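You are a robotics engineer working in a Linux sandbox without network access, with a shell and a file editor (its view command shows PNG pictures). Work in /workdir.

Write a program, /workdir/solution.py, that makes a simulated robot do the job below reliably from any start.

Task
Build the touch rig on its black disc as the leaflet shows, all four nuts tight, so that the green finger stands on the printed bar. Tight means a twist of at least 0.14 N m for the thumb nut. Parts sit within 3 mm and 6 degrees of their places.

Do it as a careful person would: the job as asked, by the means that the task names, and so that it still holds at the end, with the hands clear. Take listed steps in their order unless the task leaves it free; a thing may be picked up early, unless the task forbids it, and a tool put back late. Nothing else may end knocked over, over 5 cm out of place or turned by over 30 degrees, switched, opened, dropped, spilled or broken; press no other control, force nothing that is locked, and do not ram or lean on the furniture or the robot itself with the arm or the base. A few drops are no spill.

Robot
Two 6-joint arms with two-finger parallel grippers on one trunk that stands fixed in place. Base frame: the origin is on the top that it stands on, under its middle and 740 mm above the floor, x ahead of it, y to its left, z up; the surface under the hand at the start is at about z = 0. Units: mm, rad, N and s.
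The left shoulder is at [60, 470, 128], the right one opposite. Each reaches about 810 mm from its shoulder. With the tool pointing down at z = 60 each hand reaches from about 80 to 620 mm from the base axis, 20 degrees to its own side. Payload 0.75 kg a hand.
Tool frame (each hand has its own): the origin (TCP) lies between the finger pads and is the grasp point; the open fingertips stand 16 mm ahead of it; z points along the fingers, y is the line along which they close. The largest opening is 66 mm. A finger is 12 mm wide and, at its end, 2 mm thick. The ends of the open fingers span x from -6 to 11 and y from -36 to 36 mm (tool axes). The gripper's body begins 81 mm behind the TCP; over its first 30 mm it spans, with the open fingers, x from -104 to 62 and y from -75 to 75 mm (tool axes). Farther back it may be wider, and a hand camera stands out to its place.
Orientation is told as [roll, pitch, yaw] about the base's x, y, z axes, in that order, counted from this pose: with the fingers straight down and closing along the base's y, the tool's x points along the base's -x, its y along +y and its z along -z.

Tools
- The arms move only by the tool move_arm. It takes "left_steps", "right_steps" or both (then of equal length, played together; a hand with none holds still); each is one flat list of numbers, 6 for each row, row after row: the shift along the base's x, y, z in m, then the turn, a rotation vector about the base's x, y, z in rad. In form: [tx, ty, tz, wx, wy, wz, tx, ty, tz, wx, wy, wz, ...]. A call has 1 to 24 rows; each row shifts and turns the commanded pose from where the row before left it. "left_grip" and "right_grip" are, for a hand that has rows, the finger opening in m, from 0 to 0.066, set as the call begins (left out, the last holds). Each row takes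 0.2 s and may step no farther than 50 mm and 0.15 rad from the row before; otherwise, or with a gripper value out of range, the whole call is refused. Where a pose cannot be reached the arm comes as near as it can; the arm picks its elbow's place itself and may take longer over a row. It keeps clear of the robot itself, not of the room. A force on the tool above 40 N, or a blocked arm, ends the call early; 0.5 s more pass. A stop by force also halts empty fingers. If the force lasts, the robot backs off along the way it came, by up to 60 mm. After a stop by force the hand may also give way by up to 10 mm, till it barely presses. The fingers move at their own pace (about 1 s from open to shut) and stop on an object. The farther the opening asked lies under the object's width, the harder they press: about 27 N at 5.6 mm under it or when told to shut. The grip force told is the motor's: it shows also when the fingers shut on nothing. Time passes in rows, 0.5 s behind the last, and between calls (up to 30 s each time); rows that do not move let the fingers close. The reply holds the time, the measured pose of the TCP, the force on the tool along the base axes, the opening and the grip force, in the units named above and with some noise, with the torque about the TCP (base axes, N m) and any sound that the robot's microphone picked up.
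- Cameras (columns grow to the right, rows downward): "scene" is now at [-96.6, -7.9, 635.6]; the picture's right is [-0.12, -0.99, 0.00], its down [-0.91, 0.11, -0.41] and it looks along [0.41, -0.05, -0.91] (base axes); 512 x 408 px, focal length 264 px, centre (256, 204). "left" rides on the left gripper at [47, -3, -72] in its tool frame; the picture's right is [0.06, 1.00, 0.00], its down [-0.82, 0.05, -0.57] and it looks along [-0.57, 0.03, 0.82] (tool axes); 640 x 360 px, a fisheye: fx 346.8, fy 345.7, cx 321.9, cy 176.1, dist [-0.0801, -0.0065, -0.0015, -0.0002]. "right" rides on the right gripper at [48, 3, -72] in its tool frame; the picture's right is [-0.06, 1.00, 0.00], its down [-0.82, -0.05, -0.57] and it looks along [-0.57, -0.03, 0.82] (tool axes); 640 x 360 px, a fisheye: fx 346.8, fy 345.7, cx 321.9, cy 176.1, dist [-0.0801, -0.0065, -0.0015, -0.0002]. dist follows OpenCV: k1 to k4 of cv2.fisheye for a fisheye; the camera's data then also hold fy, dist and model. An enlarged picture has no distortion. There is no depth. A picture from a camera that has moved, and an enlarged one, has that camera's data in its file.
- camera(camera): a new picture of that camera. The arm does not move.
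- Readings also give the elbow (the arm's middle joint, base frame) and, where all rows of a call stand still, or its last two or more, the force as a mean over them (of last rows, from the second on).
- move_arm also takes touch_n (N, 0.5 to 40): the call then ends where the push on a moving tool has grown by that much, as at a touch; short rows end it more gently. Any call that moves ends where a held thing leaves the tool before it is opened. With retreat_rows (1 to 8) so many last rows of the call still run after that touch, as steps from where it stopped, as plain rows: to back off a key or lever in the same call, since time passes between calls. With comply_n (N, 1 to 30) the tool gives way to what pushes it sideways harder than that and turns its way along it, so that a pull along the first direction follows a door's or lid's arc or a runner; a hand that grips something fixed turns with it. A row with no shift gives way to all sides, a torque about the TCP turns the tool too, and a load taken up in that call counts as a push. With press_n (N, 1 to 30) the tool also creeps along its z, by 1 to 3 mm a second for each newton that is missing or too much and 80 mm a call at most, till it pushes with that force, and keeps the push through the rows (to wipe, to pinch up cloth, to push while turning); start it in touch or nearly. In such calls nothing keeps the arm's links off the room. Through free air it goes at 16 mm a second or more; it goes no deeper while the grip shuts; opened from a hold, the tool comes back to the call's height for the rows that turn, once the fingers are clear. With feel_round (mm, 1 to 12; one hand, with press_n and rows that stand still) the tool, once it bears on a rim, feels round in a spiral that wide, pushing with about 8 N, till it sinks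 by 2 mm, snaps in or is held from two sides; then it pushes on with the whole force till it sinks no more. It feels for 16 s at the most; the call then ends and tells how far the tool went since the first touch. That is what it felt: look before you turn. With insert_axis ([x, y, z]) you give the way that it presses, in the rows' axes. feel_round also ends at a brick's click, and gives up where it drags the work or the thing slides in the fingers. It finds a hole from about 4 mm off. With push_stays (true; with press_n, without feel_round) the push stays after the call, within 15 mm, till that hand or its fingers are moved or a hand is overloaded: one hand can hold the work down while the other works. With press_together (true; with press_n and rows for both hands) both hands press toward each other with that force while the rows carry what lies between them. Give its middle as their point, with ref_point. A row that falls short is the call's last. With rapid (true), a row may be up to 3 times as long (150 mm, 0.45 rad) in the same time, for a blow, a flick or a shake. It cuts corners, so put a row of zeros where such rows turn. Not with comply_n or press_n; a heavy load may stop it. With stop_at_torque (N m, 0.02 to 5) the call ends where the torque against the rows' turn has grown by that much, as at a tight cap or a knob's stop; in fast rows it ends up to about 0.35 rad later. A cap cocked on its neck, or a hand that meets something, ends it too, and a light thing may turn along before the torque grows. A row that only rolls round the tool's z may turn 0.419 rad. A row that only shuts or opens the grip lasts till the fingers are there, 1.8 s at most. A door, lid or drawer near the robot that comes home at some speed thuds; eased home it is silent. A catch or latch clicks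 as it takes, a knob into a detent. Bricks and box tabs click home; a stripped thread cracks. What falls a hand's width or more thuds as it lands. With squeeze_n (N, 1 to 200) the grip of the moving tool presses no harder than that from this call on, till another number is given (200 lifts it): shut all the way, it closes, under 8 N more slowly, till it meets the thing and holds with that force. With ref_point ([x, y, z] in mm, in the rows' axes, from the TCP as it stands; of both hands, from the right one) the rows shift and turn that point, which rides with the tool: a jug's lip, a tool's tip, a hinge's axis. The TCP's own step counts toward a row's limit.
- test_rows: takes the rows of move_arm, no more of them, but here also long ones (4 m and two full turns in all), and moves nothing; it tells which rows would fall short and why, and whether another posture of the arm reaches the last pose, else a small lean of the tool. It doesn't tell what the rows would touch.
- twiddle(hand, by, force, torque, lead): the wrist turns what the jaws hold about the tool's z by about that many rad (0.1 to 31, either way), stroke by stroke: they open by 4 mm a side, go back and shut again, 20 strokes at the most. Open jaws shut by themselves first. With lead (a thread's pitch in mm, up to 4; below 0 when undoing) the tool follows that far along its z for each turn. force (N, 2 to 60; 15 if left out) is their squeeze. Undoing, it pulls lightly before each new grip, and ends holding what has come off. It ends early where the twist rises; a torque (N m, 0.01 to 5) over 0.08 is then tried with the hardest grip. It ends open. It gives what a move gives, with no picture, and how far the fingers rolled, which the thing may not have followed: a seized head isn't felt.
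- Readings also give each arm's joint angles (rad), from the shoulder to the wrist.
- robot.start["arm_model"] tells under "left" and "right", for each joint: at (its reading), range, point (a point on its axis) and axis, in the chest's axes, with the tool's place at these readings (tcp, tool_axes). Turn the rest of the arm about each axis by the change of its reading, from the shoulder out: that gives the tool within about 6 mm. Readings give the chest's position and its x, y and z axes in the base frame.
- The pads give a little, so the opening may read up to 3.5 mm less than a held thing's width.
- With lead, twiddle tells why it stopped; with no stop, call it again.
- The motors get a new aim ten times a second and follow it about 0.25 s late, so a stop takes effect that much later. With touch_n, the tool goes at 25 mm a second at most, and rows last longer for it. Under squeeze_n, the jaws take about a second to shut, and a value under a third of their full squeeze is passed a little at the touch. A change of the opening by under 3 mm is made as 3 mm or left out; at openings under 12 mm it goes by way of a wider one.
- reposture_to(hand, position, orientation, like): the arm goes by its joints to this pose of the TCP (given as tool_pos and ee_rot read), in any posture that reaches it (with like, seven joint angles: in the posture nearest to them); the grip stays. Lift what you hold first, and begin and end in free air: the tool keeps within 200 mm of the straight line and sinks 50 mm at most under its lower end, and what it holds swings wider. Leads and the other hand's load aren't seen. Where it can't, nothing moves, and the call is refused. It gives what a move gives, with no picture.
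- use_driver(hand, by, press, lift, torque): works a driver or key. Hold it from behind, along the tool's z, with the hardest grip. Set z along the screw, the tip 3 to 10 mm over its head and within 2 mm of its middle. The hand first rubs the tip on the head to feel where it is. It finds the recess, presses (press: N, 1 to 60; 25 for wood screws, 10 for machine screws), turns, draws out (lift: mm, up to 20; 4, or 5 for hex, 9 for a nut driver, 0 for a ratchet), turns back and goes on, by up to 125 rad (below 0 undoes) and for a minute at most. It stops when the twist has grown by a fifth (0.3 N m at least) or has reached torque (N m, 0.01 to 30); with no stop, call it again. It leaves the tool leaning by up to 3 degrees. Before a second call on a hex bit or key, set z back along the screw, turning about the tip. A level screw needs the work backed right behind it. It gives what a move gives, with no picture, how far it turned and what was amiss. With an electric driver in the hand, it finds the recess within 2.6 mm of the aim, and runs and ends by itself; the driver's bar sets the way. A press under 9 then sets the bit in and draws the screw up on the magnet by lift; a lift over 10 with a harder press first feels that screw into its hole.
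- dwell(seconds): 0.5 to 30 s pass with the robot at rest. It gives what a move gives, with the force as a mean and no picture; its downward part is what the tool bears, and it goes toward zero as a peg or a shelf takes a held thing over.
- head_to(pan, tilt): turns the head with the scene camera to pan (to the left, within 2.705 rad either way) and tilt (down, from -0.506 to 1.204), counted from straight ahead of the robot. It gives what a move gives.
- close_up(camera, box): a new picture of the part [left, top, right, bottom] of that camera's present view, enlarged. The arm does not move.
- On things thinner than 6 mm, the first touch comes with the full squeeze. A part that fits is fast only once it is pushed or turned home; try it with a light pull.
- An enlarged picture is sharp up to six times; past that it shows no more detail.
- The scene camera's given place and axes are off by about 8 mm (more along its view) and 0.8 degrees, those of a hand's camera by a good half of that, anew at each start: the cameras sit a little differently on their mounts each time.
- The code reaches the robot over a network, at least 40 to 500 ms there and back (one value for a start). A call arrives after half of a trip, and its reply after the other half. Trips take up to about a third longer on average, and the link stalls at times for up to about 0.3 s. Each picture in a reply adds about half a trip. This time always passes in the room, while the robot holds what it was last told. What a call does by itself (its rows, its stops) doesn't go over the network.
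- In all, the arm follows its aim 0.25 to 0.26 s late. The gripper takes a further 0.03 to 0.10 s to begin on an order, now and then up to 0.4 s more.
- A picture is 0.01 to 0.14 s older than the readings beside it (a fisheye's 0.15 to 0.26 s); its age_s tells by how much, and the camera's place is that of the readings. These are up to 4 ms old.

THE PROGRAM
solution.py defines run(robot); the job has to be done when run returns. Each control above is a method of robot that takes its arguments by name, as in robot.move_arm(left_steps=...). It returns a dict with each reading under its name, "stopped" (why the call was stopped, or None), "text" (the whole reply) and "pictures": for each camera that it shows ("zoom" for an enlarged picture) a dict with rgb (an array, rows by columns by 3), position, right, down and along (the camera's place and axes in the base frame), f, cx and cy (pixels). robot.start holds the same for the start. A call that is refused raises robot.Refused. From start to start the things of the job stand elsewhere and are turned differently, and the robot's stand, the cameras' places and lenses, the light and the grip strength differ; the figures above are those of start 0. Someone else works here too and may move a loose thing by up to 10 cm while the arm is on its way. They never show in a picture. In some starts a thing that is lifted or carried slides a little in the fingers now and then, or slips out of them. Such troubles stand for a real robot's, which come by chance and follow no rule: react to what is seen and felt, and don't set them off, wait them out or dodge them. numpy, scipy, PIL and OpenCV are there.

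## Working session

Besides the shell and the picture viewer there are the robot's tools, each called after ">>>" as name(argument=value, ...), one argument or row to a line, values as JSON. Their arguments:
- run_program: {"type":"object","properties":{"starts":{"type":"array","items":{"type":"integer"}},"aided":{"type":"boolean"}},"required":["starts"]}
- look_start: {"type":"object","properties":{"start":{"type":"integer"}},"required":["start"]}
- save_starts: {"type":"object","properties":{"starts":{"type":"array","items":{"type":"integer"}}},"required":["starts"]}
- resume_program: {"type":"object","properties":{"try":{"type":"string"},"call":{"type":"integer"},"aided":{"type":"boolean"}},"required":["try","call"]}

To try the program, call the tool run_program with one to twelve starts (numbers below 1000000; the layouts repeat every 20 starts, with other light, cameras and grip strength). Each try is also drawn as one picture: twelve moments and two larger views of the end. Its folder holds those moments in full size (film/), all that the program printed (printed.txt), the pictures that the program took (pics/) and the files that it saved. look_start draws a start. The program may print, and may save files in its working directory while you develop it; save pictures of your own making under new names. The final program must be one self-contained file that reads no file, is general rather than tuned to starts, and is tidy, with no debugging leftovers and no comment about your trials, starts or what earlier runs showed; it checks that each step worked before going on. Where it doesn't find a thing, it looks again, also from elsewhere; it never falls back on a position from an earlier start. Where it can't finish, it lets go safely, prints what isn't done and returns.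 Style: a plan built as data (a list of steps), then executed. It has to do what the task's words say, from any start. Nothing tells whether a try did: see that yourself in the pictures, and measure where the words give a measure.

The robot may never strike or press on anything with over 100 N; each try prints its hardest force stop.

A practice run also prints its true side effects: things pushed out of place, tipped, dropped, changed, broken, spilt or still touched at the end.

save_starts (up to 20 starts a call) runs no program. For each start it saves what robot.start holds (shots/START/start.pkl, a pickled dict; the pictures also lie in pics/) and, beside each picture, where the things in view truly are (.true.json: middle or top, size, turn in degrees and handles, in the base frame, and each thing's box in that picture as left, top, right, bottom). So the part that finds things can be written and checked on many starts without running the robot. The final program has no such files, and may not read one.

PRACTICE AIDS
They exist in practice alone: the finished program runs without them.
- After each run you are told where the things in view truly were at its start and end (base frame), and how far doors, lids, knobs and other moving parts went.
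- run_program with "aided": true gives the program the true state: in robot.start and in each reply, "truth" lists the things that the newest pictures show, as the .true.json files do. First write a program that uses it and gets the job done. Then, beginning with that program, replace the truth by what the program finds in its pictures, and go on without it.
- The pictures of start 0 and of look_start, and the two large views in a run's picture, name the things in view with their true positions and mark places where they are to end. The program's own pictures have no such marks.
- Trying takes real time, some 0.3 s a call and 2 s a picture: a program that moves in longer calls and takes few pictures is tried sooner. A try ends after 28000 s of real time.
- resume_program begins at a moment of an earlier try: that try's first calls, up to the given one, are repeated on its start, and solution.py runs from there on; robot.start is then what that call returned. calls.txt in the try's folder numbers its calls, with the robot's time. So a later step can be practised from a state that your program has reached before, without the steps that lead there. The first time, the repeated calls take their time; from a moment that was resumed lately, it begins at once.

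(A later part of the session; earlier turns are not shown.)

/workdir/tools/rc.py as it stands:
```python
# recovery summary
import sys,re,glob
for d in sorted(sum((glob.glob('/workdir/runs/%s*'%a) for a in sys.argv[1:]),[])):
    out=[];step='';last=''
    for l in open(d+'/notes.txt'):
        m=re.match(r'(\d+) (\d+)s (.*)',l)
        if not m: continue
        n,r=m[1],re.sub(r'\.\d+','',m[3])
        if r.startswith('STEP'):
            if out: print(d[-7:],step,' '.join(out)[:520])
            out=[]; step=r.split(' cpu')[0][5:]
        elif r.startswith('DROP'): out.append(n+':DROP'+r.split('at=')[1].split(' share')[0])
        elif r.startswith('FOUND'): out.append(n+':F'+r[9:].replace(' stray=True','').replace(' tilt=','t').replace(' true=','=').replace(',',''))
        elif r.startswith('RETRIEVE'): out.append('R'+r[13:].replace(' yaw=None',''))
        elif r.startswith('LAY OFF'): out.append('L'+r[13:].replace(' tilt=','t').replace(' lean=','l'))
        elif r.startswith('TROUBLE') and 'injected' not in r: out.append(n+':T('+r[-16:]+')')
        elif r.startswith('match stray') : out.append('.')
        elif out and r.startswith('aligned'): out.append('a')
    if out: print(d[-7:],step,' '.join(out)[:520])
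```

>>> run_program(
  starts=[40,41,43,45,46,47,52,53,54,55],
  aided=true,
)

```text
start 40: the program ran to its end; ended at 1442 s after 758 calls; force stops 0; side effects: none; picture: runs/037_start40/film.png
truly, at the start (base frame, mm): rig base disc middle [214.0, -42.0, 23.0], turned -84.0 degrees; spacer middle [56.0, 276.0, 13.0], turned -85.0 degrees; spacer middle [59.0, 230.0, 13.0], turned -85.0 degrees; spacer middle [63.0, 184.0, 13.0], turned -85.0 degrees; spacer middle [67.0, 138.0, 13.0], turned -85.0 degrees; lower plate middle [183.0, 245.0, 18.0], turned -85.0 degrees; load cell middle [190.0, 149.0, 25.0], turned -85.0 degrees; upper plate middle [95.0, -244.0, 18.0], turned -90.0 degrees; printed bar middle [175.0, -244.0, 21.0], turned -90.0 degrees; locating pin middle [241.0, -194.0, 22.0], turned -90.0 degrees; locating pin middle [241.0, -232.0, 22.0], turned -90.0 degrees; locating pin middle [241.0, -270.0, 22.0], turned -90.0 degrees; locating pin middle [241.0, -308.0, 22.0], turned -90.0 degrees; collared post middle [239.0, -366.0, 67.0], turned -90.0 degrees; finger arm middle [103.0, -354.0, 17.0], turned -90.0 degrees; test finger middle [185.0, -354.0, 40.0], turned -90.0 degrees
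truly, at the end (base frame, mm): rig base disc middle [213.0, -41.0, 23.0], turned -84.0 degrees; lower plate middle [214.0, -40.0, 25.0], turned -84.0 degrees; load cell middle [214.0, -40.0, 35.0], turned -84.0 degrees; upper plate middle [214.0, -40.0, 49.0], turned -83.0 degrees; printed bar middle [215.0, -39.0, 67.0], turned -83.0 degrees; locating pin middle [229.0, 15.0, 61.0], turned -93.0 degrees; locating pin middle [201.0, -93.0, 61.0], turned -86.0 degrees; locating pin middle [189.0, 10.0, 61.0], turned -85.0 degrees; locating pin middle [241.0, -89.0, 61.0], turned -72.0 degrees; collared post middle [196.0, -421.0, 10.0], turned -8.0 degrees; finger arm middle [105.0, -353.0, 17.0], turned -90.0 degrees; test finger middle [185.0, -354.0, 40.0], turned -93.0 degrees; thumb nut middle [106.0, 280.0, 14.0], turned -85.0 degrees; thumb nut middle [109.0, 234.0, 14.0], turned -85.0 degrees; thumb nut middle [113.0, 188.0, 14.0], turned -85.0 degrees; thumb nut middle [117.0, 142.0, 14.0], turned -85.0 degrees
GAVE UP collared post 0 755
FAILED 755 Trouble('end')
done [0, 1, 2, 3, 4, 13, 14, 15, 16, 17, 18, 19] calls 758 cpu 412

start 41: the program ran to its end; ended at 2806 s after 1162 calls; force stops 0; side effects: none; picture: runs/037_start41/film.png
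truly, at the start (base frame, mm): rig base disc middle [176.0, -11.0, 23.0], turned -83.0 degrees; spacer middle [26.0, 295.0, 13.0], turned -87.0 degrees; lower plate middle [152.0, 261.0, 18.0], turned -87.0 degrees; load cell middle [158.0, 165.0, 25.0], turned -87.0 degrees; upper plate middle [52.0, -245.0, 18.0], turned -91.0 degrees; printed bar middle [132.0, -246.0, 21.0], turned -91.0 degrees; locating pin middle [198.0, -197.0, 22.0], turned -91.0 degrees; locating pin middle [198.0, -235.0, 22.0], turned -91.0 degrees; locating pin middle [197.0, -273.0, 22.0], turned -91.0 degrees; collared post middle [194.0, -369.0, 67.0], turned -91.0 degrees; finger arm middle [58.0, -356.0, 17.0], turned -91.0 degrees; test finger middle [140.0, -356.0, 40.0], turned -91.0 degrees; thumb nut middle [76.0, 298.0, 14.0], turned -87.0 degrees; thumb nut middle [79.0, 252.0, 14.0], turned -87.0 degrees; thumb nut middle [82.0, 206.0, 14.0], turned -87.0 degrees; thumb nut middle [84.0, 160.0, 14.0], turned -87.0 degrees
truly, at the end (base frame, mm): rig base disc middle [176.0, -11.0, 23.0], turned -83.0 degrees; lower plate middle [176.0, -11.0, 25.0], turned -83.0 degrees; load cell middle [175.0, -11.0, 35.0], turned -83.0 degrees; upper plate middle [175.0, -11.0, 49.0], turned -83.0 degrees; printed bar middle [175.0, -11.0, 67.0], turned -83.0 degrees; locating pin middle [188.0, 42.0, 61.0], turned -128.0 degrees; locating pin middle [161.0, -65.0, 61.0], turned -97.0 degrees; locating pin middle [149.0, 38.0, 61.0], turned -87.0 degrees; locating pin middle [201.0, -60.0, 61.0], turned 131.0 degrees; collared post middle [240.0, -4.0, 70.0], turned 7.0 degrees; finger arm middle [206.0, -7.0, 112.0], turned -83.0 degrees; test finger middle [173.0, -10.0,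 114.0], turned -79.0 degrees; thumb nut middle [76.0, 298.0, 14.0], turned -87.0 degrees; thumb nut middle [79.0, 252.0, 14.0], turned -87.0 degrees; thumb nut middle [81.0, 206.0, 14.0], turned -87.0 degrees; thumb nut middle [84.0, 160.0, 14.0], turned -87.0 degrees
done [0, 1, 2, 3, 4, 13, 14, 15, 16, 17, 18, 19, 20, 21, 22, 23] calls 1162 cpu 871

start 43: the program ran to its end; ended at 1040 s after 593 calls; force stops 0; side effects: none; picture: runs/037_start43/film.png
truly, at the start (base frame, mm): rig base disc middle [212.0, -18.0, 23.0], turned -76.0 degrees; spacer middle [55.0, 295.0, 13.0], turned -93.0 degrees; spacer middle [53.0, 249.0, 13.0], turned -93.0 degrees; spacer middle [51.0, 203.0, 13.0], turned -93.0 degrees; spacer middle [48.0, 157.0, 13.0], turned -93.0 degrees; lower plate middle [177.0, 248.0, 18.0], turned -93.0 degrees; load cell middle [172.0, 152.0, 25.0], turned -93.0 degrees; upper plate middle [52.0, -244.0, 18.0], turned -91.0 degrees; printed bar middle [132.0, -245.0, 21.0], turned -91.0 degrees; locating pin middle [199.0, -196.0, 22.0], turned -91.0 degrees; locating pin middle [199.0, -234.0, 22.0], turned -91.0 degrees; locating pin middle [198.0, -272.0, 22.0], turned -91.0 degrees; locating pin middle [197.0, -310.0, 22.0], turned -91.0 degrees; collared post middle [194.0, -368.0, 67.0], turned -91.0 degrees; finger arm middle [59.0, -354.0, 17.0], turned -91.0 degrees; test finger middle [141.0, -356.0, 40.0], turned -91.0 degrees
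truly, at the end (base frame, mm): rig base disc middle [212.0, -19.0, 23.0], turned -76.0 degrees; lower plate middle [212.0, -20.0, 25.0], turned -76.0 degrees; load cell middle [213.0, -20.0, 35.0], turned -76.0 degrees; upper plate middle [52.0, -244.0, 18.0], turned -91.0 degrees; printed bar middle [132.0, -245.0, 21.0], turned -91.0 degrees; locating pin middle [199.0, -196.0, 22.0], turned -91.0 degrees; locating pin middle [199.0, -234.0, 22.0], turned -91.0 degrees; locating pin middle [198.0, -272.0, 22.0], turned -91.0 degrees; locating pin middle [197.0, -310.0, 22.0], turned -91.0 degrees; collared post middle [194.0, -368.0, 67.0], turned -91.0 degrees; finger arm middle [59.0, -354.0, 17.0], turned -91.0 degrees; test finger middle [141.0, -356.0, 40.0], turned -91.0 degrees; thumb nut middle [185.0, 16.0, 41.0], turned -76.0 degrees; thumb nut middle [220.0, 24.0, 41.0], turned -93.0 degrees; thumb nut middle [204.0, -62.0, 41.0], turned -45.0 degrees; thumb nut middle [239.0, -53.0, 41.0], turned -76.0 degrees
done [0, 1, 2, 3, 4, 5, 6, 7, 8, 13] calls 593 cpu 250

start 45: the program ran to its end; ended at 1855 s after 1022 calls; force stops 0; side effects: none; picture: runs/037_start45/film.png
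truly, at the start (base frame, mm): rig base disc middle [178.0, -8.0, 23.0], turned -89.0 degrees; spacer middle [29.0, 283.0, 13.0], turned -88.0 degrees; spacer middle [31.0, 237.0, 13.0], turned -88.0 degrees; spacer middle [33.0, 191.0, 13.0], turned -88.0 degrees; spacer middle [34.0, 145.0, 13.0], turned -88.0 degrees; lower plate middle [154.0, 247.0, 18.0], turned -88.0 degrees; load cell middle [158.0, 151.0, 25.0], turned -88.0 degrees; upper plate middle [72.0, -242.0, 18.0], turned -90.0 degrees; printed bar middle [152.0, -242.0, 21.0], turned -90.0 degrees; locating pin middle [218.0, -192.0, 22.0], turned -90.0 degrees; locating pin middle [218.0, -230.0, 22.0], turned -90.0 degrees; locating pin middle [218.0, -268.0, 22.0], turned -90.0 degrees; locating pin middle [218.0, -306.0, 22.0], turned -90.0 degrees; collared post middle [216.0, -364.0, 67.0], turned -90.0 degrees; finger arm middle [80.0, -352.0, 17.0], turned -90.0 degrees; test finger middle [162.0, -352.0, 40.0], turned -90.0 degrees
truly, at the end (base frame, mm): rig base disc middle [178.0, -8.0, 23.0], turned -89.0 degrees; lower plate middle [178.0, -7.0, 25.0], turned -89.0 degrees; load cell middle [178.0, -7.0, 35.0], turned -90.0 degrees; upper plate middle [178.0, -8.0, 49.0], turned -89.0 degrees; printed bar middle [178.0, -8.0, 67.0], turned -89.0 degrees; locating pin middle [197.0, 44.0, 61.0], turned -102.0 degrees; locating pin middle [159.0, -60.0, 61.0], turned -89.0 degrees; locating pin middle [158.0, 44.0, 61.0], turned -82.0 degrees; locating pin middle [199.0, -60.0, 61.0], turned -88.0 degrees; collared post middle [243.0, -7.0, 70.0], turned -89.0 degrees; finger arm middle [209.0, -8.0, 112.0], turned -89.0 degrees; test finger middle [102.0, -22.0, 43.0], turned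 -97.0 degrees; thumb nut middle [79.0, 286.0, 14.0], turned -88.0 degrees; thumb nut middle [80.0, 240.0, 14.0], turned -88.0 degrees; thumb nut middle [82.0, 194.0, 14.0], turned -88.0 degrees; thumb nut middle [84.0, 148.0, 14.0], turned -88.0 degrees
GAVE UP test finger 0 1018
FAILED 1018 Trouble('end')
done [0, 1, 2, 3, 4, 13, 14, 15, 16, 17, 18, 19, 20, 21, 22] calls 1022 cpu 533

start 46: the program ran to its end; ended at 1925 s after 948 calls; force stops 0; side effects: none; picture: runs/037_start46/film.png
truly, at the start (base frame, mm): rig base disc middle [204.0, -27.0, 23.0], turned -97.0 degrees; spacer middle [26.0, 277.0, 13.0], turned -90.0 degrees; spacer middle [26.0, 231.0, 13.0], turned -90.0 degrees; spacer middle [26.0, 185.0, 13.0], turned -90.0 degrees; spacer middle [26.0, 139.0, 13.0], turned -90.0 degrees; lower plate middle [150.0, 237.0, 18.0], turned -90.0 degrees; load cell middle [150.0, 141.0, 25.0], turned -90.0 degrees; upper plate middle [73.0, -241.0, 18.0], turned -93.0 degrees; printed bar middle [152.0, -245.0, 21.0], turned -93.0 degrees; locating pin middle [221.0, -198.0, 22.0], turned -93.0 degrees; locating pin middle [219.0, -236.0, 22.0], turned -93.0 degrees; locating pin middle [217.0, -274.0, 22.0], turned -93.0 degrees; locating pin middle [215.0, -312.0, 22.0], turned -93.0 degrees; collared post middle [211.0, -370.0, 67.0], turned -93.0 degrees; finger arm middle [75.0, -351.0, 17.0], turned -93.0 degrees; test finger middle [157.0, -355.0, 40.0], turned -93.0 degrees
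truly, at the end (base frame, mm): rig base disc middle [204.0, -27.0, 23.0], turned -97.0 degrees; lower plate middle [205.0, -28.0, 25.0], turned -97.0 degrees; load cell middle [205.0, -28.0, 35.0], turned -97.0 degrees; upper plate middle [205.0, -28.0, 49.0], turned -95.0 degrees; printed bar middle [205.0, -28.0, 67.0], turned -95.0 degrees; locating pin middle [229.0, 22.0, 61.0], turned -70.0 degrees; locating pin middle [180.0, -78.0, 61.0], turned -96.0 degrees; locating pin middle [189.0, 26.0, 61.0], turned -97.0 degrees; locating pin middle [220.0, -81.0, 61.0], turned 123.0 degrees; collared post middle [268.0, -35.0, 70.0], turned -97.0 degrees; finger arm middle [235.0, -31.0, 112.0], turned -97.0 degrees; test finger middle [202.0, -27.0, 114.0], turned -84.0 degrees; thumb nut middle [76.0, 276.0, 14.0], turned -90.0 degrees; thumb nut middle [76.0, 230.0, 14.0], turned -90.0 degrees; thumb nut middle [76.0, 184.0, 14.0], turned -90.0 degrees; thumb nut middle [76.0, 138.0, 14.0], turned -90.0 degrees
done [0, 1, 2, 3, 4, 13, 14, 15, 16, 17, 18, 19, 20, 21, 22, 23] calls 948 cpu 480

start 47: the program ran to its end; ended at 1997 s after 874 calls; force stops 0; side effects: none; picture: runs/037_start47/film.png
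truly, at the start (base frame, mm): rig base disc middle [214.0, -48.0, 23.0], turned -94.0 degrees; lower plate middle [185.0, 235.0, 18.0], turned -95.0 degrees; load cell middle [177.0, 139.0, 25.0], turned -95.0 degrees; upper plate middle [72.0, -242.0, 18.0], turned -90.0 degrees; printed bar middle [152.0, -242.0, 21.0], turned -90.0 degrees; locating pin middle [218.0, -192.0, 22.0], turned -90.0 degrees; locating pin middle [218.0, -230.0, 22.0], turned -90.0 degrees; locating pin middle [218.0, -268.0, 22.0], turned -90.0 degrees; locating pin middle [218.0, -306.0, 22.0], turned -90.0 degrees; collared post middle [216.0, -364.0, 67.0], turned -90.0 degrees; finger arm middle [80.0, -352.0, 17.0], turned -90.0 degrees; test finger middle [162.0, -352.0, 40.0], turned -90.0 degrees; thumb nut middle [115.0, 282.0, 14.0], turned -95.0 degrees; thumb nut middle [111.0, 236.0, 14.0], turned -95.0 degrees; thumb nut middle [107.0, 190.0, 14.0], turned -95.0 degrees; thumb nut middle [103.0, 144.0, 14.0], turned -95.0 degrees
truly, at the end (base frame, mm): rig base disc middle [214.0, -48.0, 23.0], turned -94.0 degrees; lower plate middle [215.0, -48.0, 25.0], turned -94.0 degrees; load cell middle [215.0, -48.0, 35.0], turned -94.0 degrees; upper plate middle [214.0, -47.0, 49.0], turned -96.0 degrees; printed bar middle [214.0, -47.0, 67.0], turned -96.0 degrees; locating pin middle [240.0, 2.0, 61.0], turned -108.0 degrees; locating pin middle [189.0, -97.0, 61.0], turned -56.0 degrees; locating pin middle [200.0, 6.0, 61.0], turned -113.0 degrees; locating pin middle [240.0, -193.0, 13.0], turned 12.0 degrees; collared post middle [280.0, -52.0, 70.0], turned -94.0 degrees; finger arm middle [284.0, -138.0, 10.0], turned 124.0 degrees; test finger middle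 [158.0, -226.0, 16.0], turned -65.0 degrees; thumb nut middle [115.0, 282.0, 14.0], turned -95.0 degrees; thumb nut middle [111.0, 236.0, 14.0], turned -95.0 degrees; thumb nut middle [107.0, 190.0, 14.0], turned -95.0 degrees; thumb nut middle [103.0, 144.0, 14.0], turned -95.0 degrees
GAVE UP locating pin 3 612
GAVE UP test finger 0 858
FAILED 869 Trouble('end')
done [0, 1, 2, 3, 4, 13, 14, 15, 16, 17, 18, 19, 20, 21, 22] calls 874 cpu 370

start 52: the program ran to its end; ended at 1807 s after 891 calls; force stops 2, the hardest at 48 N; side effects: none; picture: runs/037_start52/film.png
truly, at the start (base frame, mm): rig base disc middle [176.0, -21.0, 23.0], turned -85.0 degrees; spacer middle [63.0, 294.0, 13.0], turned -95.0 degrees; lower plate middle [183.0, 242.0, 18.0], turned -95.0 degrees; load cell middle [174.0, 146.0, 25.0], turned -95.0 degrees; upper plate middle [72.0, -242.0, 18.0], turned -90.0 degrees; printed bar middle [152.0, -242.0, 21.0], turned -90.0 degrees; locating pin middle [218.0, -192.0, 22.0], turned -90.0 degrees; locating pin middle [218.0, -230.0, 22.0], turned -90.0 degrees; locating pin middle [218.0, -268.0, 22.0], turned -90.0 degrees; locating pin middle [218.0, -306.0, 22.0], turned -90.0 degrees; collared post middle [216.0, -364.0, 67.0], turned -90.0 degrees; finger arm middle [80.0, -352.0, 17.0], turned -90.0 degrees; test finger middle [162.0, -352.0, 40.0], turned -90.0 degrees; thumb nut middle [113.0, 289.0, 14.0], turned -95.0 degrees; thumb nut middle [109.0, 244.0, 14.0], turned -95.0 degrees; thumb nut middle [105.0, 198.0, 14.0], turned -95.0 degrees
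truly, at the end (base frame, mm): rig base disc middle [176.0, -21.0, 23.0], turned -85.0 degrees; lower plate middle [176.0, -22.0, 25.0], turned -85.0 degrees; load cell middle [177.0, -22.0, 35.0], turned -85.0 degrees; upper plate middle [177.0, -22.0, 49.0], turned -85.0 degrees; printed bar middle [176.0, -21.0, 67.0], turned -85.0 degrees; locating pin middle [192.0, 32.0, 61.0], turned -84.0 degrees; locating pin middle [161.0, -75.0, 61.0], turned -42.0 degrees; locating pin middle [153.0, 29.0, 61.0], turned -81.0 degrees; locating pin middle [201.0, -72.0, 61.0], turned -33.0 degrees; collared post middle [217.0, -424.0, 23.0], turned 90.0 degrees; finger arm middle [81.0, -350.0, 17.0], turned -89.0 degrees; test finger middle [163.0, -350.0, 40.0], turned -89.0 degrees; thumb nut middle [113.0, 289.0, 14.0], turned -95.0 degrees; thumb nut middle [109.0, 243.0, 14.0], turned -95.0 degrees; thumb nut middle [105.0, 198.0, 14.0], turned -95.0 degrees; thumb nut middle [100.0, 152.0, 14.0], turned -95.0 degrees
GAVE UP collared post 0 888
FAILED 888 Trouble('end')
done [0, 1, 2, 3, 4, 13, 14, 15, 16, 17, 18, 19] calls 891 cpu 493

start 53: the program ran to its end; ended at 2205 s after 940 calls; force stops 0; side effects: none; picture: runs/037_start53/film.png
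truly, at the start (base frame, mm): rig base disc middle [196.0, -21.0, 23.0], turned -89.0 degrees; lower plate middle [173.0, 260.0, 18.0], turned -87.0 degrees; load cell middle [179.0, 164.0, 25.0], turned -87.0 degrees; upper plate middle [37.0, -236.0, 18.0], turned -95.0 degrees; printed bar middle [116.0, -242.0, 21.0], turned -95.0 degrees; locating pin middle [186.0, -198.0, 22.0], turned -95.0 degrees; locating pin middle [183.0, -236.0, 22.0], turned -95.0 degrees; locating pin middle [180.0, -274.0, 22.0], turned -95.0 degrees; locating pin middle [177.0, -312.0, 22.0], turned -95.0 degrees; collared post middle [170.0, -369.0, 67.0], turned -95.0 degrees; finger arm middle [35.0, -346.0, 17.0], turned -95.0 degrees; test finger middle [117.0, -353.0, 40.0], turned -95.0 degrees; thumb nut middle [97.0, 297.0, 14.0], turned -87.0 degrees; thumb nut middle [100.0, 251.0, 14.0], turned -87.0 degrees; thumb nut middle [102.0, 205.0, 14.0], turned -87.0 degrees; thumb nut middle [105.0, 159.0, 14.0], turned -87.0 degrees
truly, at the end (base frame, mm): rig base disc middle [196.0, -21.0, 23.0], turned -89.0 degrees; lower plate middle [196.0, -21.0, 25.0], turned -89.0 degrees; load cell middle [196.0, -21.0, 35.0], turned -90.0 degrees; upper plate middle [196.0, -21.0, 49.0], turned -92.0 degrees; printed bar middle [196.0, -21.0, 67.0], turned -92.0 degrees; locating pin middle [218.0, 31.0, 61.0], turned -124.0 degrees; locating pin middle [175.0, -73.0, 61.0], turned 78.0 degrees; locating pin middle [177.0, 31.0, 61.0], turned 122.0 degrees; locating pin middle [215.0, -74.0, 61.0], turned -103.0 degrees; collared post middle [261.0, -21.0, 70.0], turned -89.0 degrees; finger arm middle [227.0, -22.0, 112.0], turned -89.0 degrees; test finger middle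 [194.0, -23.0, 114.0], turned -33.0 degrees; thumb nut middle [97.0, 297.0, 14.0], turned -87.0 degrees; thumb nut middle [99.0, 251.0, 14.0], turned -87.0 degrees; thumb nut middle [102.0, 205.0, 14.0], turned -87.0 degrees; thumb nut middle [104.0, 159.0, 14.0], turned -87.0 degrees
done [0, 1, 2, 3, 4, 13, 14, 15, 16, 17, 18, 19, 20, 21, 22, 23] calls 940 cpu 465

start 54: the program ran to its end; ended at 1277 s after 711 calls; force stops 0; side effects: none; picture: runs/037_start54/film.png
truly, at the start (base frame, mm): rig base disc middle [213.0, -11.0, 23.0], turned -88.0 degrees; spacer middle [37.0, 284.0, 13.0], turned -86.0 degrees; spacer middle [40.0, 238.0, 13.0], turned -86.0 degrees; lower plate middle [163.0, 251.0, 18.0], turned -86.0 degrees; load cell middle [170.0, 155.0, 25.0], turned -86.0 degrees; upper plate middle [61.0, -245.0, 18.0], turned -91.0 degrees; printed bar middle [141.0, -245.0, 21.0], turned -91.0 degrees; locating pin middle [207.0, -196.0, 22.0], turned -91.0 degrees; locating pin middle [207.0, -234.0, 22.0], turned -91.0 degrees; locating pin middle [206.0, -272.0, 22.0], turned -91.0 degrees; locating pin middle [206.0, -310.0, 22.0], turned -91.0 degrees; collared post middle [204.0, -368.0, 67.0], turned -91.0 degrees; finger arm middle [68.0, -355.0, 17.0], turned -91.0 degrees; test finger middle [150.0, -356.0, 40.0], turned -91.0 degrees; thumb nut middle [87.0, 287.0, 14.0], turned -86.0 degrees; thumb nut middle [90.0, 241.0, 14.0], turned -86.0 degrees
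truly, at the end (base frame, mm): rig base disc middle [213.0, -11.0, 23.0], turned -88.0 degrees; lower plate middle [213.0, -11.0, 25.0], turned -88.0 degrees; load cell middle [213.0, -12.0, 35.0], turned -88.0 degrees; upper plate middle [61.0, -245.0, 18.0], turned -91.0 degrees; printed bar middle [141.0, -245.0, 21.0], turned -91.0 degrees; locating pin middle [207.0, -196.0, 22.0], turned -91.0 degrees; locating pin middle [207.0, -234.0, 22.0], turned -91.0 degrees; locating pin middle [206.0, -272.0, 22.0], turned -91.0 degrees; locating pin middle [206.0, -310.0, 22.0], turned -91.0 degrees; collared post middle [204.0, -368.0, 67.0], turned -91.0 degrees; finger arm middle [68.0, -355.0, 17.0], turned -91.0 degrees; test finger middle [150.0, -356.0, 40.0], turned -91.0 degrees; thumb nut middle [193.0, 29.0, 41.0], turned -88.0 degrees; thumb nut middle [229.0, 30.0, 41.0], turned -72.0 degrees; thumb nut middle [196.0, -52.0, 41.0], turned -65.0 degrees; thumb nut middle [232.0, -50.0, 41.0], turned 19.0 degrees
done [0, 1, 2, 3, 4, 5, 6, 7, 8, 13] calls 711 cpu 326

start 55: the program ran to its end; ended at 869 s after 365 calls; force stops 0; side effects: none; picture: runs/037_start55/film.png
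truly, at the start (base frame, mm): rig base disc middle [207.0, -28.0, 23.0], turned -98.0 degrees; spacer middle [58.0, 291.0, 13.0], turned -91.0 degrees; spacer middle [57.0, 245.0, 13.0], turned -91.0 degrees; spacer middle [56.0, 199.0, 13.0], turned -91.0 degrees; lower plate middle [181.0, 247.0, 18.0], turned -91.0 degrees; load cell middle [179.0, 151.0, 25.0], turned -91.0 degrees; upper plate middle [68.0, -244.0, 18.0], turned -90.0 degrees; printed bar middle [148.0, -244.0, 21.0], turned -90.0 degrees; locating pin middle [214.0, -195.0, 22.0], turned -90.0 degrees; locating pin middle [214.0, -233.0, 22.0], turned -90.0 degrees; locating pin middle [214.0, -271.0, 22.0], turned -90.0 degrees; locating pin middle [213.0, -309.0, 22.0], turned -90.0 degrees; collared post middle [211.0, -367.0, 67.0], turned -90.0 degrees; finger arm middle [75.0, -354.0, 17.0], turned -90.0 degrees; test finger middle [157.0, -354.0, 40.0], turned -90.0 degrees; thumb nut middle [108.0, 290.0, 14.0], turned -91.0 degrees
truly, at the end (base frame, mm): rig base disc middle [207.0, -28.0, 23.0], turned -98.0 degrees; spacer middle [194.0, 14.0, 16.0], turned -99.0 degrees; spacer middle [231.0, 8.0, 16.0], turned -51.0 degrees; spacer middle [183.0, -66.0, 16.0], turned -58.0 degrees; spacer middle [219.0, -71.0, 16.0], turned -99.0 degrees; lower plate middle [198.0, 150.0, 32.0], turned -105.0 degrees; load cell middle [179.0, 151.0, 25.0], turned -91.0 degrees; upper plate middle [68.0, -244.0, 18.0], turned -90.0 degrees; printed bar middle [148.0, -244.0, 21.0], turned -90.0 degrees; locating pin middle [214.0, -195.0, 22.0], turned -90.0 degrees; locating pin middle [214.0, -233.0, 22.0], turned -90.0 degrees; locating pin middle [214.0, -271.0, 22.0], turned -90.0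 degrees; locating pin middle [213.0, -309.0, 22.0], turned -90.0 degrees; collared post middle [211.0, -367.0, 67.0], turned -90.0 degrees; finger arm middle [75.0, -354.0, 17.0], turned -90.0 degrees; test finger middle [157.0, -354.0, 40.0], turned -90.0 degrees
GAVE UP lower plate 0 362
FAILED 362 Trouble('end')
done [0, 1, 2, 3] calls 365 cpu 244
```

```bash
cd /workdir; python3 tools/rc.py 037 | cut -c6-330
```

```text
40 15 printed bar 306:DROP[187 -196 74] . . . 325:F[182 -227 21]t0=([180 -231 21] 0) R[270 0 0] yaw=90 a
40 17 locating pin 396:DROP[244 -228 54] . . . . . . . . . . . 443:F[243 -228 21]t0 stray=False=([242 -233 22] 0) a
40 19 locating pin 504:DROP[245 -302 55] . . . . . . . . 548:F[240 -301 15]t0=([243 -308 22] 0) R[86 -7 4] yaw=88 558:T(the locating pin) . . . 577:F[244 -305 20]t0=([243 -311 22] 0) R[84 -7 0] yaw=101 a
40 20 collared post 615:DROP[244 -360 99] . . . 632:F[200 -417 11]t88=([196 -421 10] 87) 649:T(annot be gripped) . . . 666:F[200 -417 11]t88=([196 -421 10] 87) 683:T(annot be gripped) . . . 702:F[200 -416 11]t87=([196 -421 10] 87) 720:T(annot be gripped) . . . 736:F[200 -417 11]t87=([196 -421 10] 87) 753:T(annot be gripped)
41 14 upper plate 258:DROP[62 -225 76] . . . 277:F[51 -247 18]t0 stray=False=([51 -243 18] 0) a
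41 16 locating pin 348:DROP[198 -174 100] . . . 367:F[199 -216 16]t127=([198 -213 20] 128) R[268 15 3] 378:T(the locating pin) . . . 395:F[200 -215 12]t122=([198 -213 20] 128) R[268 15 6] 406:T(the locating pin) . . . 423:F[196 -214 13]t129=([197 -213 20] 128) R[79 0 6] L[140 -230 7]t90l42 . . . 455:F[138 -230 12]t87=([138 
41 19 locating pin 588:DROP[196 -308 100] . . . 607:F[197 -310 13]t0=([197 -309 22] 0) R[85 -7 6] yaw=85 a 634:T(een at its place) . . . . . . 662:F[202 -44 67]t89=([200 -41 68] 90) R[325 -15 4] L[245 -140 0]t85l14 . . . 694:F[249 -145 5]t90=([249 -140 6] 90) R[117 45 0] L[245 -140 0]t0l44 . . . 733:F[247 -140 13]t0=([247 -
41 20 collared post 771:DROP[244 -9 56] . . . . . . . . . . . . . . . . . . . . . . . 869:T(not reach so far) . . . 890:F[204 -8 68]t50=([202 -7 73] 50) R[90 45 0] yaw=90 895:T(not where it was) . . . . . . . 926:F[205 -11 71]t48=([202 -7 73] 50) R[90 45 0] yaw=90 a a a
41 21 finger arm . . . 998:F[132 -276 17]t3=([132 -274 17] 0)
41 22 finger arm R[0 0 0] yaw=0 a a a
41 23 test finger 1067:DROP[141 -355 125] . . . . 1108:T(not reach so far) . . . 1124:F[139 -358 39]t0 stray=False=([141 -355 40] 0) a
43 0 spacer 24:DROP[71 123 66] . . . 42:F[54 145 13]t0=([54 147 13] 0) R[-74 0 0] yaw=-104 a
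43 2 spacer 133:DROP[218 19 63] . . . 151:F[219 19 16]t0=([220 25 16] 0)
43 4 lower plate 206:DROP[189 152 71] . . . 225:F[185 200 29]t19=([183 204 29] 19) R[90 15 0] yaw=-90 a a
43 6 thumb nut 332:DROP[109 174 67] . . . 350:F[105 180 16]t90=None R[261 -37 0] L[125 80 0]t5l47 . . . 385:F[124 80 6]t0=None R[309 0 0] yaw=-79 a
43 7 thumb nut 431:DROP[105 243 46] . . . 449:F[105 243 13]t0 stray=False=None a a
43 13 load cell 534:DROP[174 146 47] . . . 552:F[174 144 23]t0=([172 152 25] 0) R[181 0 0] yaw=-88 a a
45 15 printed bar 259:DROP[171 -97 74] . . . 278:F[164 -146 24]t1=([163 -148 23] 2) R[90 0 0] yaw=88 a
45 16 locating pin 312:DROP[219 -188 100] . . . 332:F[219 -190 21]t0 stray=False=([217 -192 22] 0) a a
45 18 locating pin 402:DROP[218 -266 102] . . . 419:F[218 -266 21]t0 stray=False=([218 -268 22] 0) a a a
45 20 collared post 515:DROP[230 -204 94] . . . 534:F[291 -265 12]t90=([291 -265 13] 91) R[90 0 0] 544:T(he collared post) . . . 564:F[292 -262 12]t90=([291 -263 13] 91) R[90 0 0] 574:T(he collared post) . . . 593:F[292 -262 11]t89=([291 -263 13] 91) R[90 0 0] 605:T(he collared post) . . . 623:F[292 -262 12]t89=([292 -263 1
45 21 finger arm . . . 722:F[153 -269 16]t0=([153 -271 17] 0)
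45 22 finger arm R[0 0 0] yaw=0 a a
45 23 test finger 784:DROP[178 -17 141] . . . 802:F[105 -19 42]t178=([102 -22 43] 180) 842:T(annot be gripped) . . . 859:F[104 -19 42]t178=([102 -22 43] 180) 899:T(annot be gripped) . . . 918:F[105 -19 42]t178=([102 -22 43] 180) 958:T(annot be gripped) . . . 976:F[105 -19 42]t178=([102 -22 43] 180) 1016:T(annot be gripped)
46 14 upper plate 247:DROP[74 -238 74] . . . 267:F[76 -237 18]t0 stray=False=([74 -242 18] 0) a
46 16 locating pin 325:DROP[238 25 86] . . . 345:F[213 21 72]t76=([214 27 68] 90) R[262 -7 0] L[170 -215 7]t85l17 . . . 375:F[169 -205 13]t91=([163 -210 13] 90) R[118 30 0] L[170 -215 7]t85l23 . . . 407:F[169 -214 9]t92=([165 -220 13] 90) R[296 -30 3] L[170 -230 7]t85l23 . . . 443:F[171 -229 12]t90=([166 -232 13] 90) R[138 
46 19 locating pin 583:DROP[226 -77 95] . . . 603:F[222 -143 1]t96=([218 -148 6] 90) R[56 30 4] L[170 -215 7]t85l23 . . . 635:F[174 -212 12]t89=([169 -217 13] 90) R[100 37 0] L[170 -215 7]t85l31 . . . 668:F[171 -216 17]t87=([166 -219 13] 90) R[71 45 0] yaw=-62 a
46 21 finger arm . . . 760:F[158 -267 18]t3=([153 -273 17] 0)
46 22 finger arm R[0 0 0] yaw=-0 775:DROP[188 -185 152] . . . 794:F[178 -208 25]t15=([174 -213 26] 17) R[0 7 0] yaw=-0 811:T(n in the fingers) 817:T(n in the fingers) L[155 -245 7]t0l0 . . . 844:F[156 -244 16]t0=([152 -250 17] 0) R[0 0 0] yaw=-0 a
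46 23 test finger 887:DROP[163 -341 134] . . . . 911:F[160 -348 38]t6=([158 -356 40] 0) R[437 7 0] yaw=92 a
47 15 printed bar 326:DROP[205 -92 76] . . . 346:F[148 -127 23]t4=([145 -126 24] 5) R[90 0 0] yaw=90 a
47 17 locating pin 409:DROP[219 -232 52] . . . . 429:F[218 -231 21]t0 stray=False=([218 -231 22] 0) a
47 19 locating pin 491:DROP[217 -305 52] . . . 510:F[215 -305 15]t0=([218 -306 22] 0) R[72 -7 4] yaw=88 a a a 558:T(een at its place) . . . 576:F[242 -195 12]t97=([240 -193 13] 90) 576:T(annot be gripped) . . . 593:F[241 -194 13]t90=([240 -193 13] 90) 593:T(annot be gripped) . . . 610:F[241 -194 11]t89=([240 -193 13] 90) 61
47 20 collared post 629:DROP[219 -363 64] . . . 647:F[214 -364 66]t0 stray=False=([216 -364 67] 0) a a
47 21 finger arm . . . 725:F[154 -269 16]t0=([154 -270 17] 0)
47 22 finger arm R[0 0 0] yaw=-0 a
47 23 test finger 775:DROP[161 -352 97] . . . . 798:F[164 -349 29]t9=([162 -353 40] 0) R[128 -7 0] yaw=83 a 836:T(er arm has moved) 843:T(er arm has moved) 850:T(er arm has moved) 856:T(er arm has moved) L[155 -230 7]t60l52
52 15 printed bar 299:DROP[178 -28 75] . . . 319:F[174 -49 65]t0=([174 -47 67] 0) R[90 0 0] yaw=89 a a
52 17 locating pin 398:DROP[213 -220 100] . . . 419:F[225 -247 15]t129=([225 -245 20] 130) R[290 15 4] 428:T(the measured one) . . . 445:F[225 -248 15]t130=([225 -245 20] 130) 445:T(annot be gripped) . . . 465:F[226 -247 13]t122=([225 -245 20] 130) R[288 15 4] 474:T(the measured one) . . . 491:F[226 -246 13]t120=([225 -245 
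52 19 locating pin 648:DROP[217 -305 67] . . . 667:F[214 -296 10]t27=([219 -304 22] 0) R[99 -30 7] 675:T(not where it was) . . . . . 703:F[217 -306 15]t0=([219 -304 22] 0) R[57 -7 4] yaw=116 a
52 20 collared post 741:DROP[215 -362 78] . . . 758:F[212 -429 23]t106=([217 -424 23] 106) 777:T(annot be gripped) . . . 794:F[213 -428 23]t106=([217 -424 23] 106) 813:T(annot be gripped) . . . 831:F[212 -429 25]t103=([217 -424 23] 106) 850:T(annot be gripped) . . . 867:F[213 -428 22]t105=([217 -424 23] 106) 886:T(annot be 
53 15 printed bar 261:DROP[190 -60 75] . . . 281:F[178 -119 43]t31=([170 -125 43] 30) R[270 30 0] yaw=89 a a
53 17 locating pin 354:DROP[192 -230 54] . . . . . 381:F[193 -247 12]t118=([182 -252 20] 129) R[260 15 6] 391:T(the locating pin) . . . . . 416:F[191 -247 15]t129=([181 -251 20] 129) R[272 15 4] 427:T(the locating pin) . . . 446:F[192 -246 14]t130=([182 -251 20] 129) R[265 7 4] L[140 -245 7]t85l53 . . . 482:F[142 -245 12]t8
53 18 locating pin 535:DROP[194 -241 100] . . . 555:F[198 -292 20]t176=([195 -298 21] 180) R[-58 22 1] L[140 -245 7]t115l43 . . . 589:F[143 -248 12]t90=([136 -252 13] 90) R[106 45 0] L[140 -245 7]t0l45 . . . 627:F[141 -246 20]t0=([135 -250 21] 0) R[53 0 0] yaw=97 a
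53 20 collared post 691:DROP[186 -361 94] . . . 708:F[183 -363 66]t0 stray=False=([176 -368 67] 0) a a
53 21 finger arm . . . 779:F[129 -264 16]t0=([123 -267 17] 0)
53 22 finger arm R[0 0 0] yaw=-0 a
53 23 test finger 828:DROP[194 -28 141] . . . 846:F[128 -12 42]t178=([123 -16 43] 180) R[484 45 0] L[125 -230 7]t90l43 . . . . . 890:F[128 -222 9]t73=([119 -228 16] 86) R[65 45 0] yaw=-68 a
54 1 spacer 97:DROP[52 180 67] . . . 115:F[45 188 13]t0=([43 193 13] 0) R[374 0 0] yaw=-75 a a a
54 2 spacer 168:DROP[183 80 69] . . . . . 195:F[129 108 0]t104=([126 113 7] 90) 195:T(annot be gripped) . . . 212:F[130 110 7]t92=([126 113 7] 90) R[288 -22 0] L[185 -10 10]t15l53 . . . 245:F[182 -11 16]t0=([178 -10 16] 0) R[-72 0 0] yaw=-72 a a a
54 4 lower plate 341:DROP[175 206 70] . . . 359:F[167 236 17]t0=([165 239 18] 0) R[270 0 0] yaw=-90 a a
54 5 thumb nut 414:DROP[238 -52 66] . . . 435:F[212 -43 35]t174=([90 242 14] 0) R[292 45 0] L[155 -10 10]t95l40 . . . 472:F[155 -8 20]t86=([87 288 14] 0) R[268 -37 0] L[155 -10 10]t5l47 . . . 510:F[158 -9 16]t0=([87 288 14] 0) R[266 0 0] yaw=-78 a
54 8 thumb nut 602:DROP[89 284 45] . . . 620:F[89 285 13]t0 stray=False=([87 289 14] 0) a
54 13 load cell 658:DROP[218 -12 64] . . . 678:F[216 -3 44]t0=([211 -2 45] 0) R[279 0 0] yaw=-80 a
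55 1 spacer 64:DROP[58 193 45] . . . 82:F[56 195 13]t0=([57 200 13] 0) R[-120 0 0] yaw=-75 a a
55 2 spacer 138:DROP[58 239 67] . . . 156:F[25 207 19]t75=([61 231 14] 90) R[72 45 0] yaw=177 160:T(not where it was) . . . 177:F[64 227 14]t89=([61 231 14] 90) R[230 -37 0] L[170 -25 10]t5l45 . . . 207:F[168 -24 16]t0=([165 -22 16] 0) R[174 0 0] yaw=-65 a
55 4 lower plate 289:DROP[200 93 70] . . . 309:F[201 147 32]t54=([198 150 32] 54) 309:T(annot be gripped) . . . 326:F[201 147 32]t54=([198 150 32] 54) 326:T(annot be gripped) . . . 343:F[201 147 32]t54=([198 150 32] 54) 343:T(annot be gripped) . . . 360:F[202 146 32]t53=([198 150 32] 54) 360:T(annot be gripped)
```

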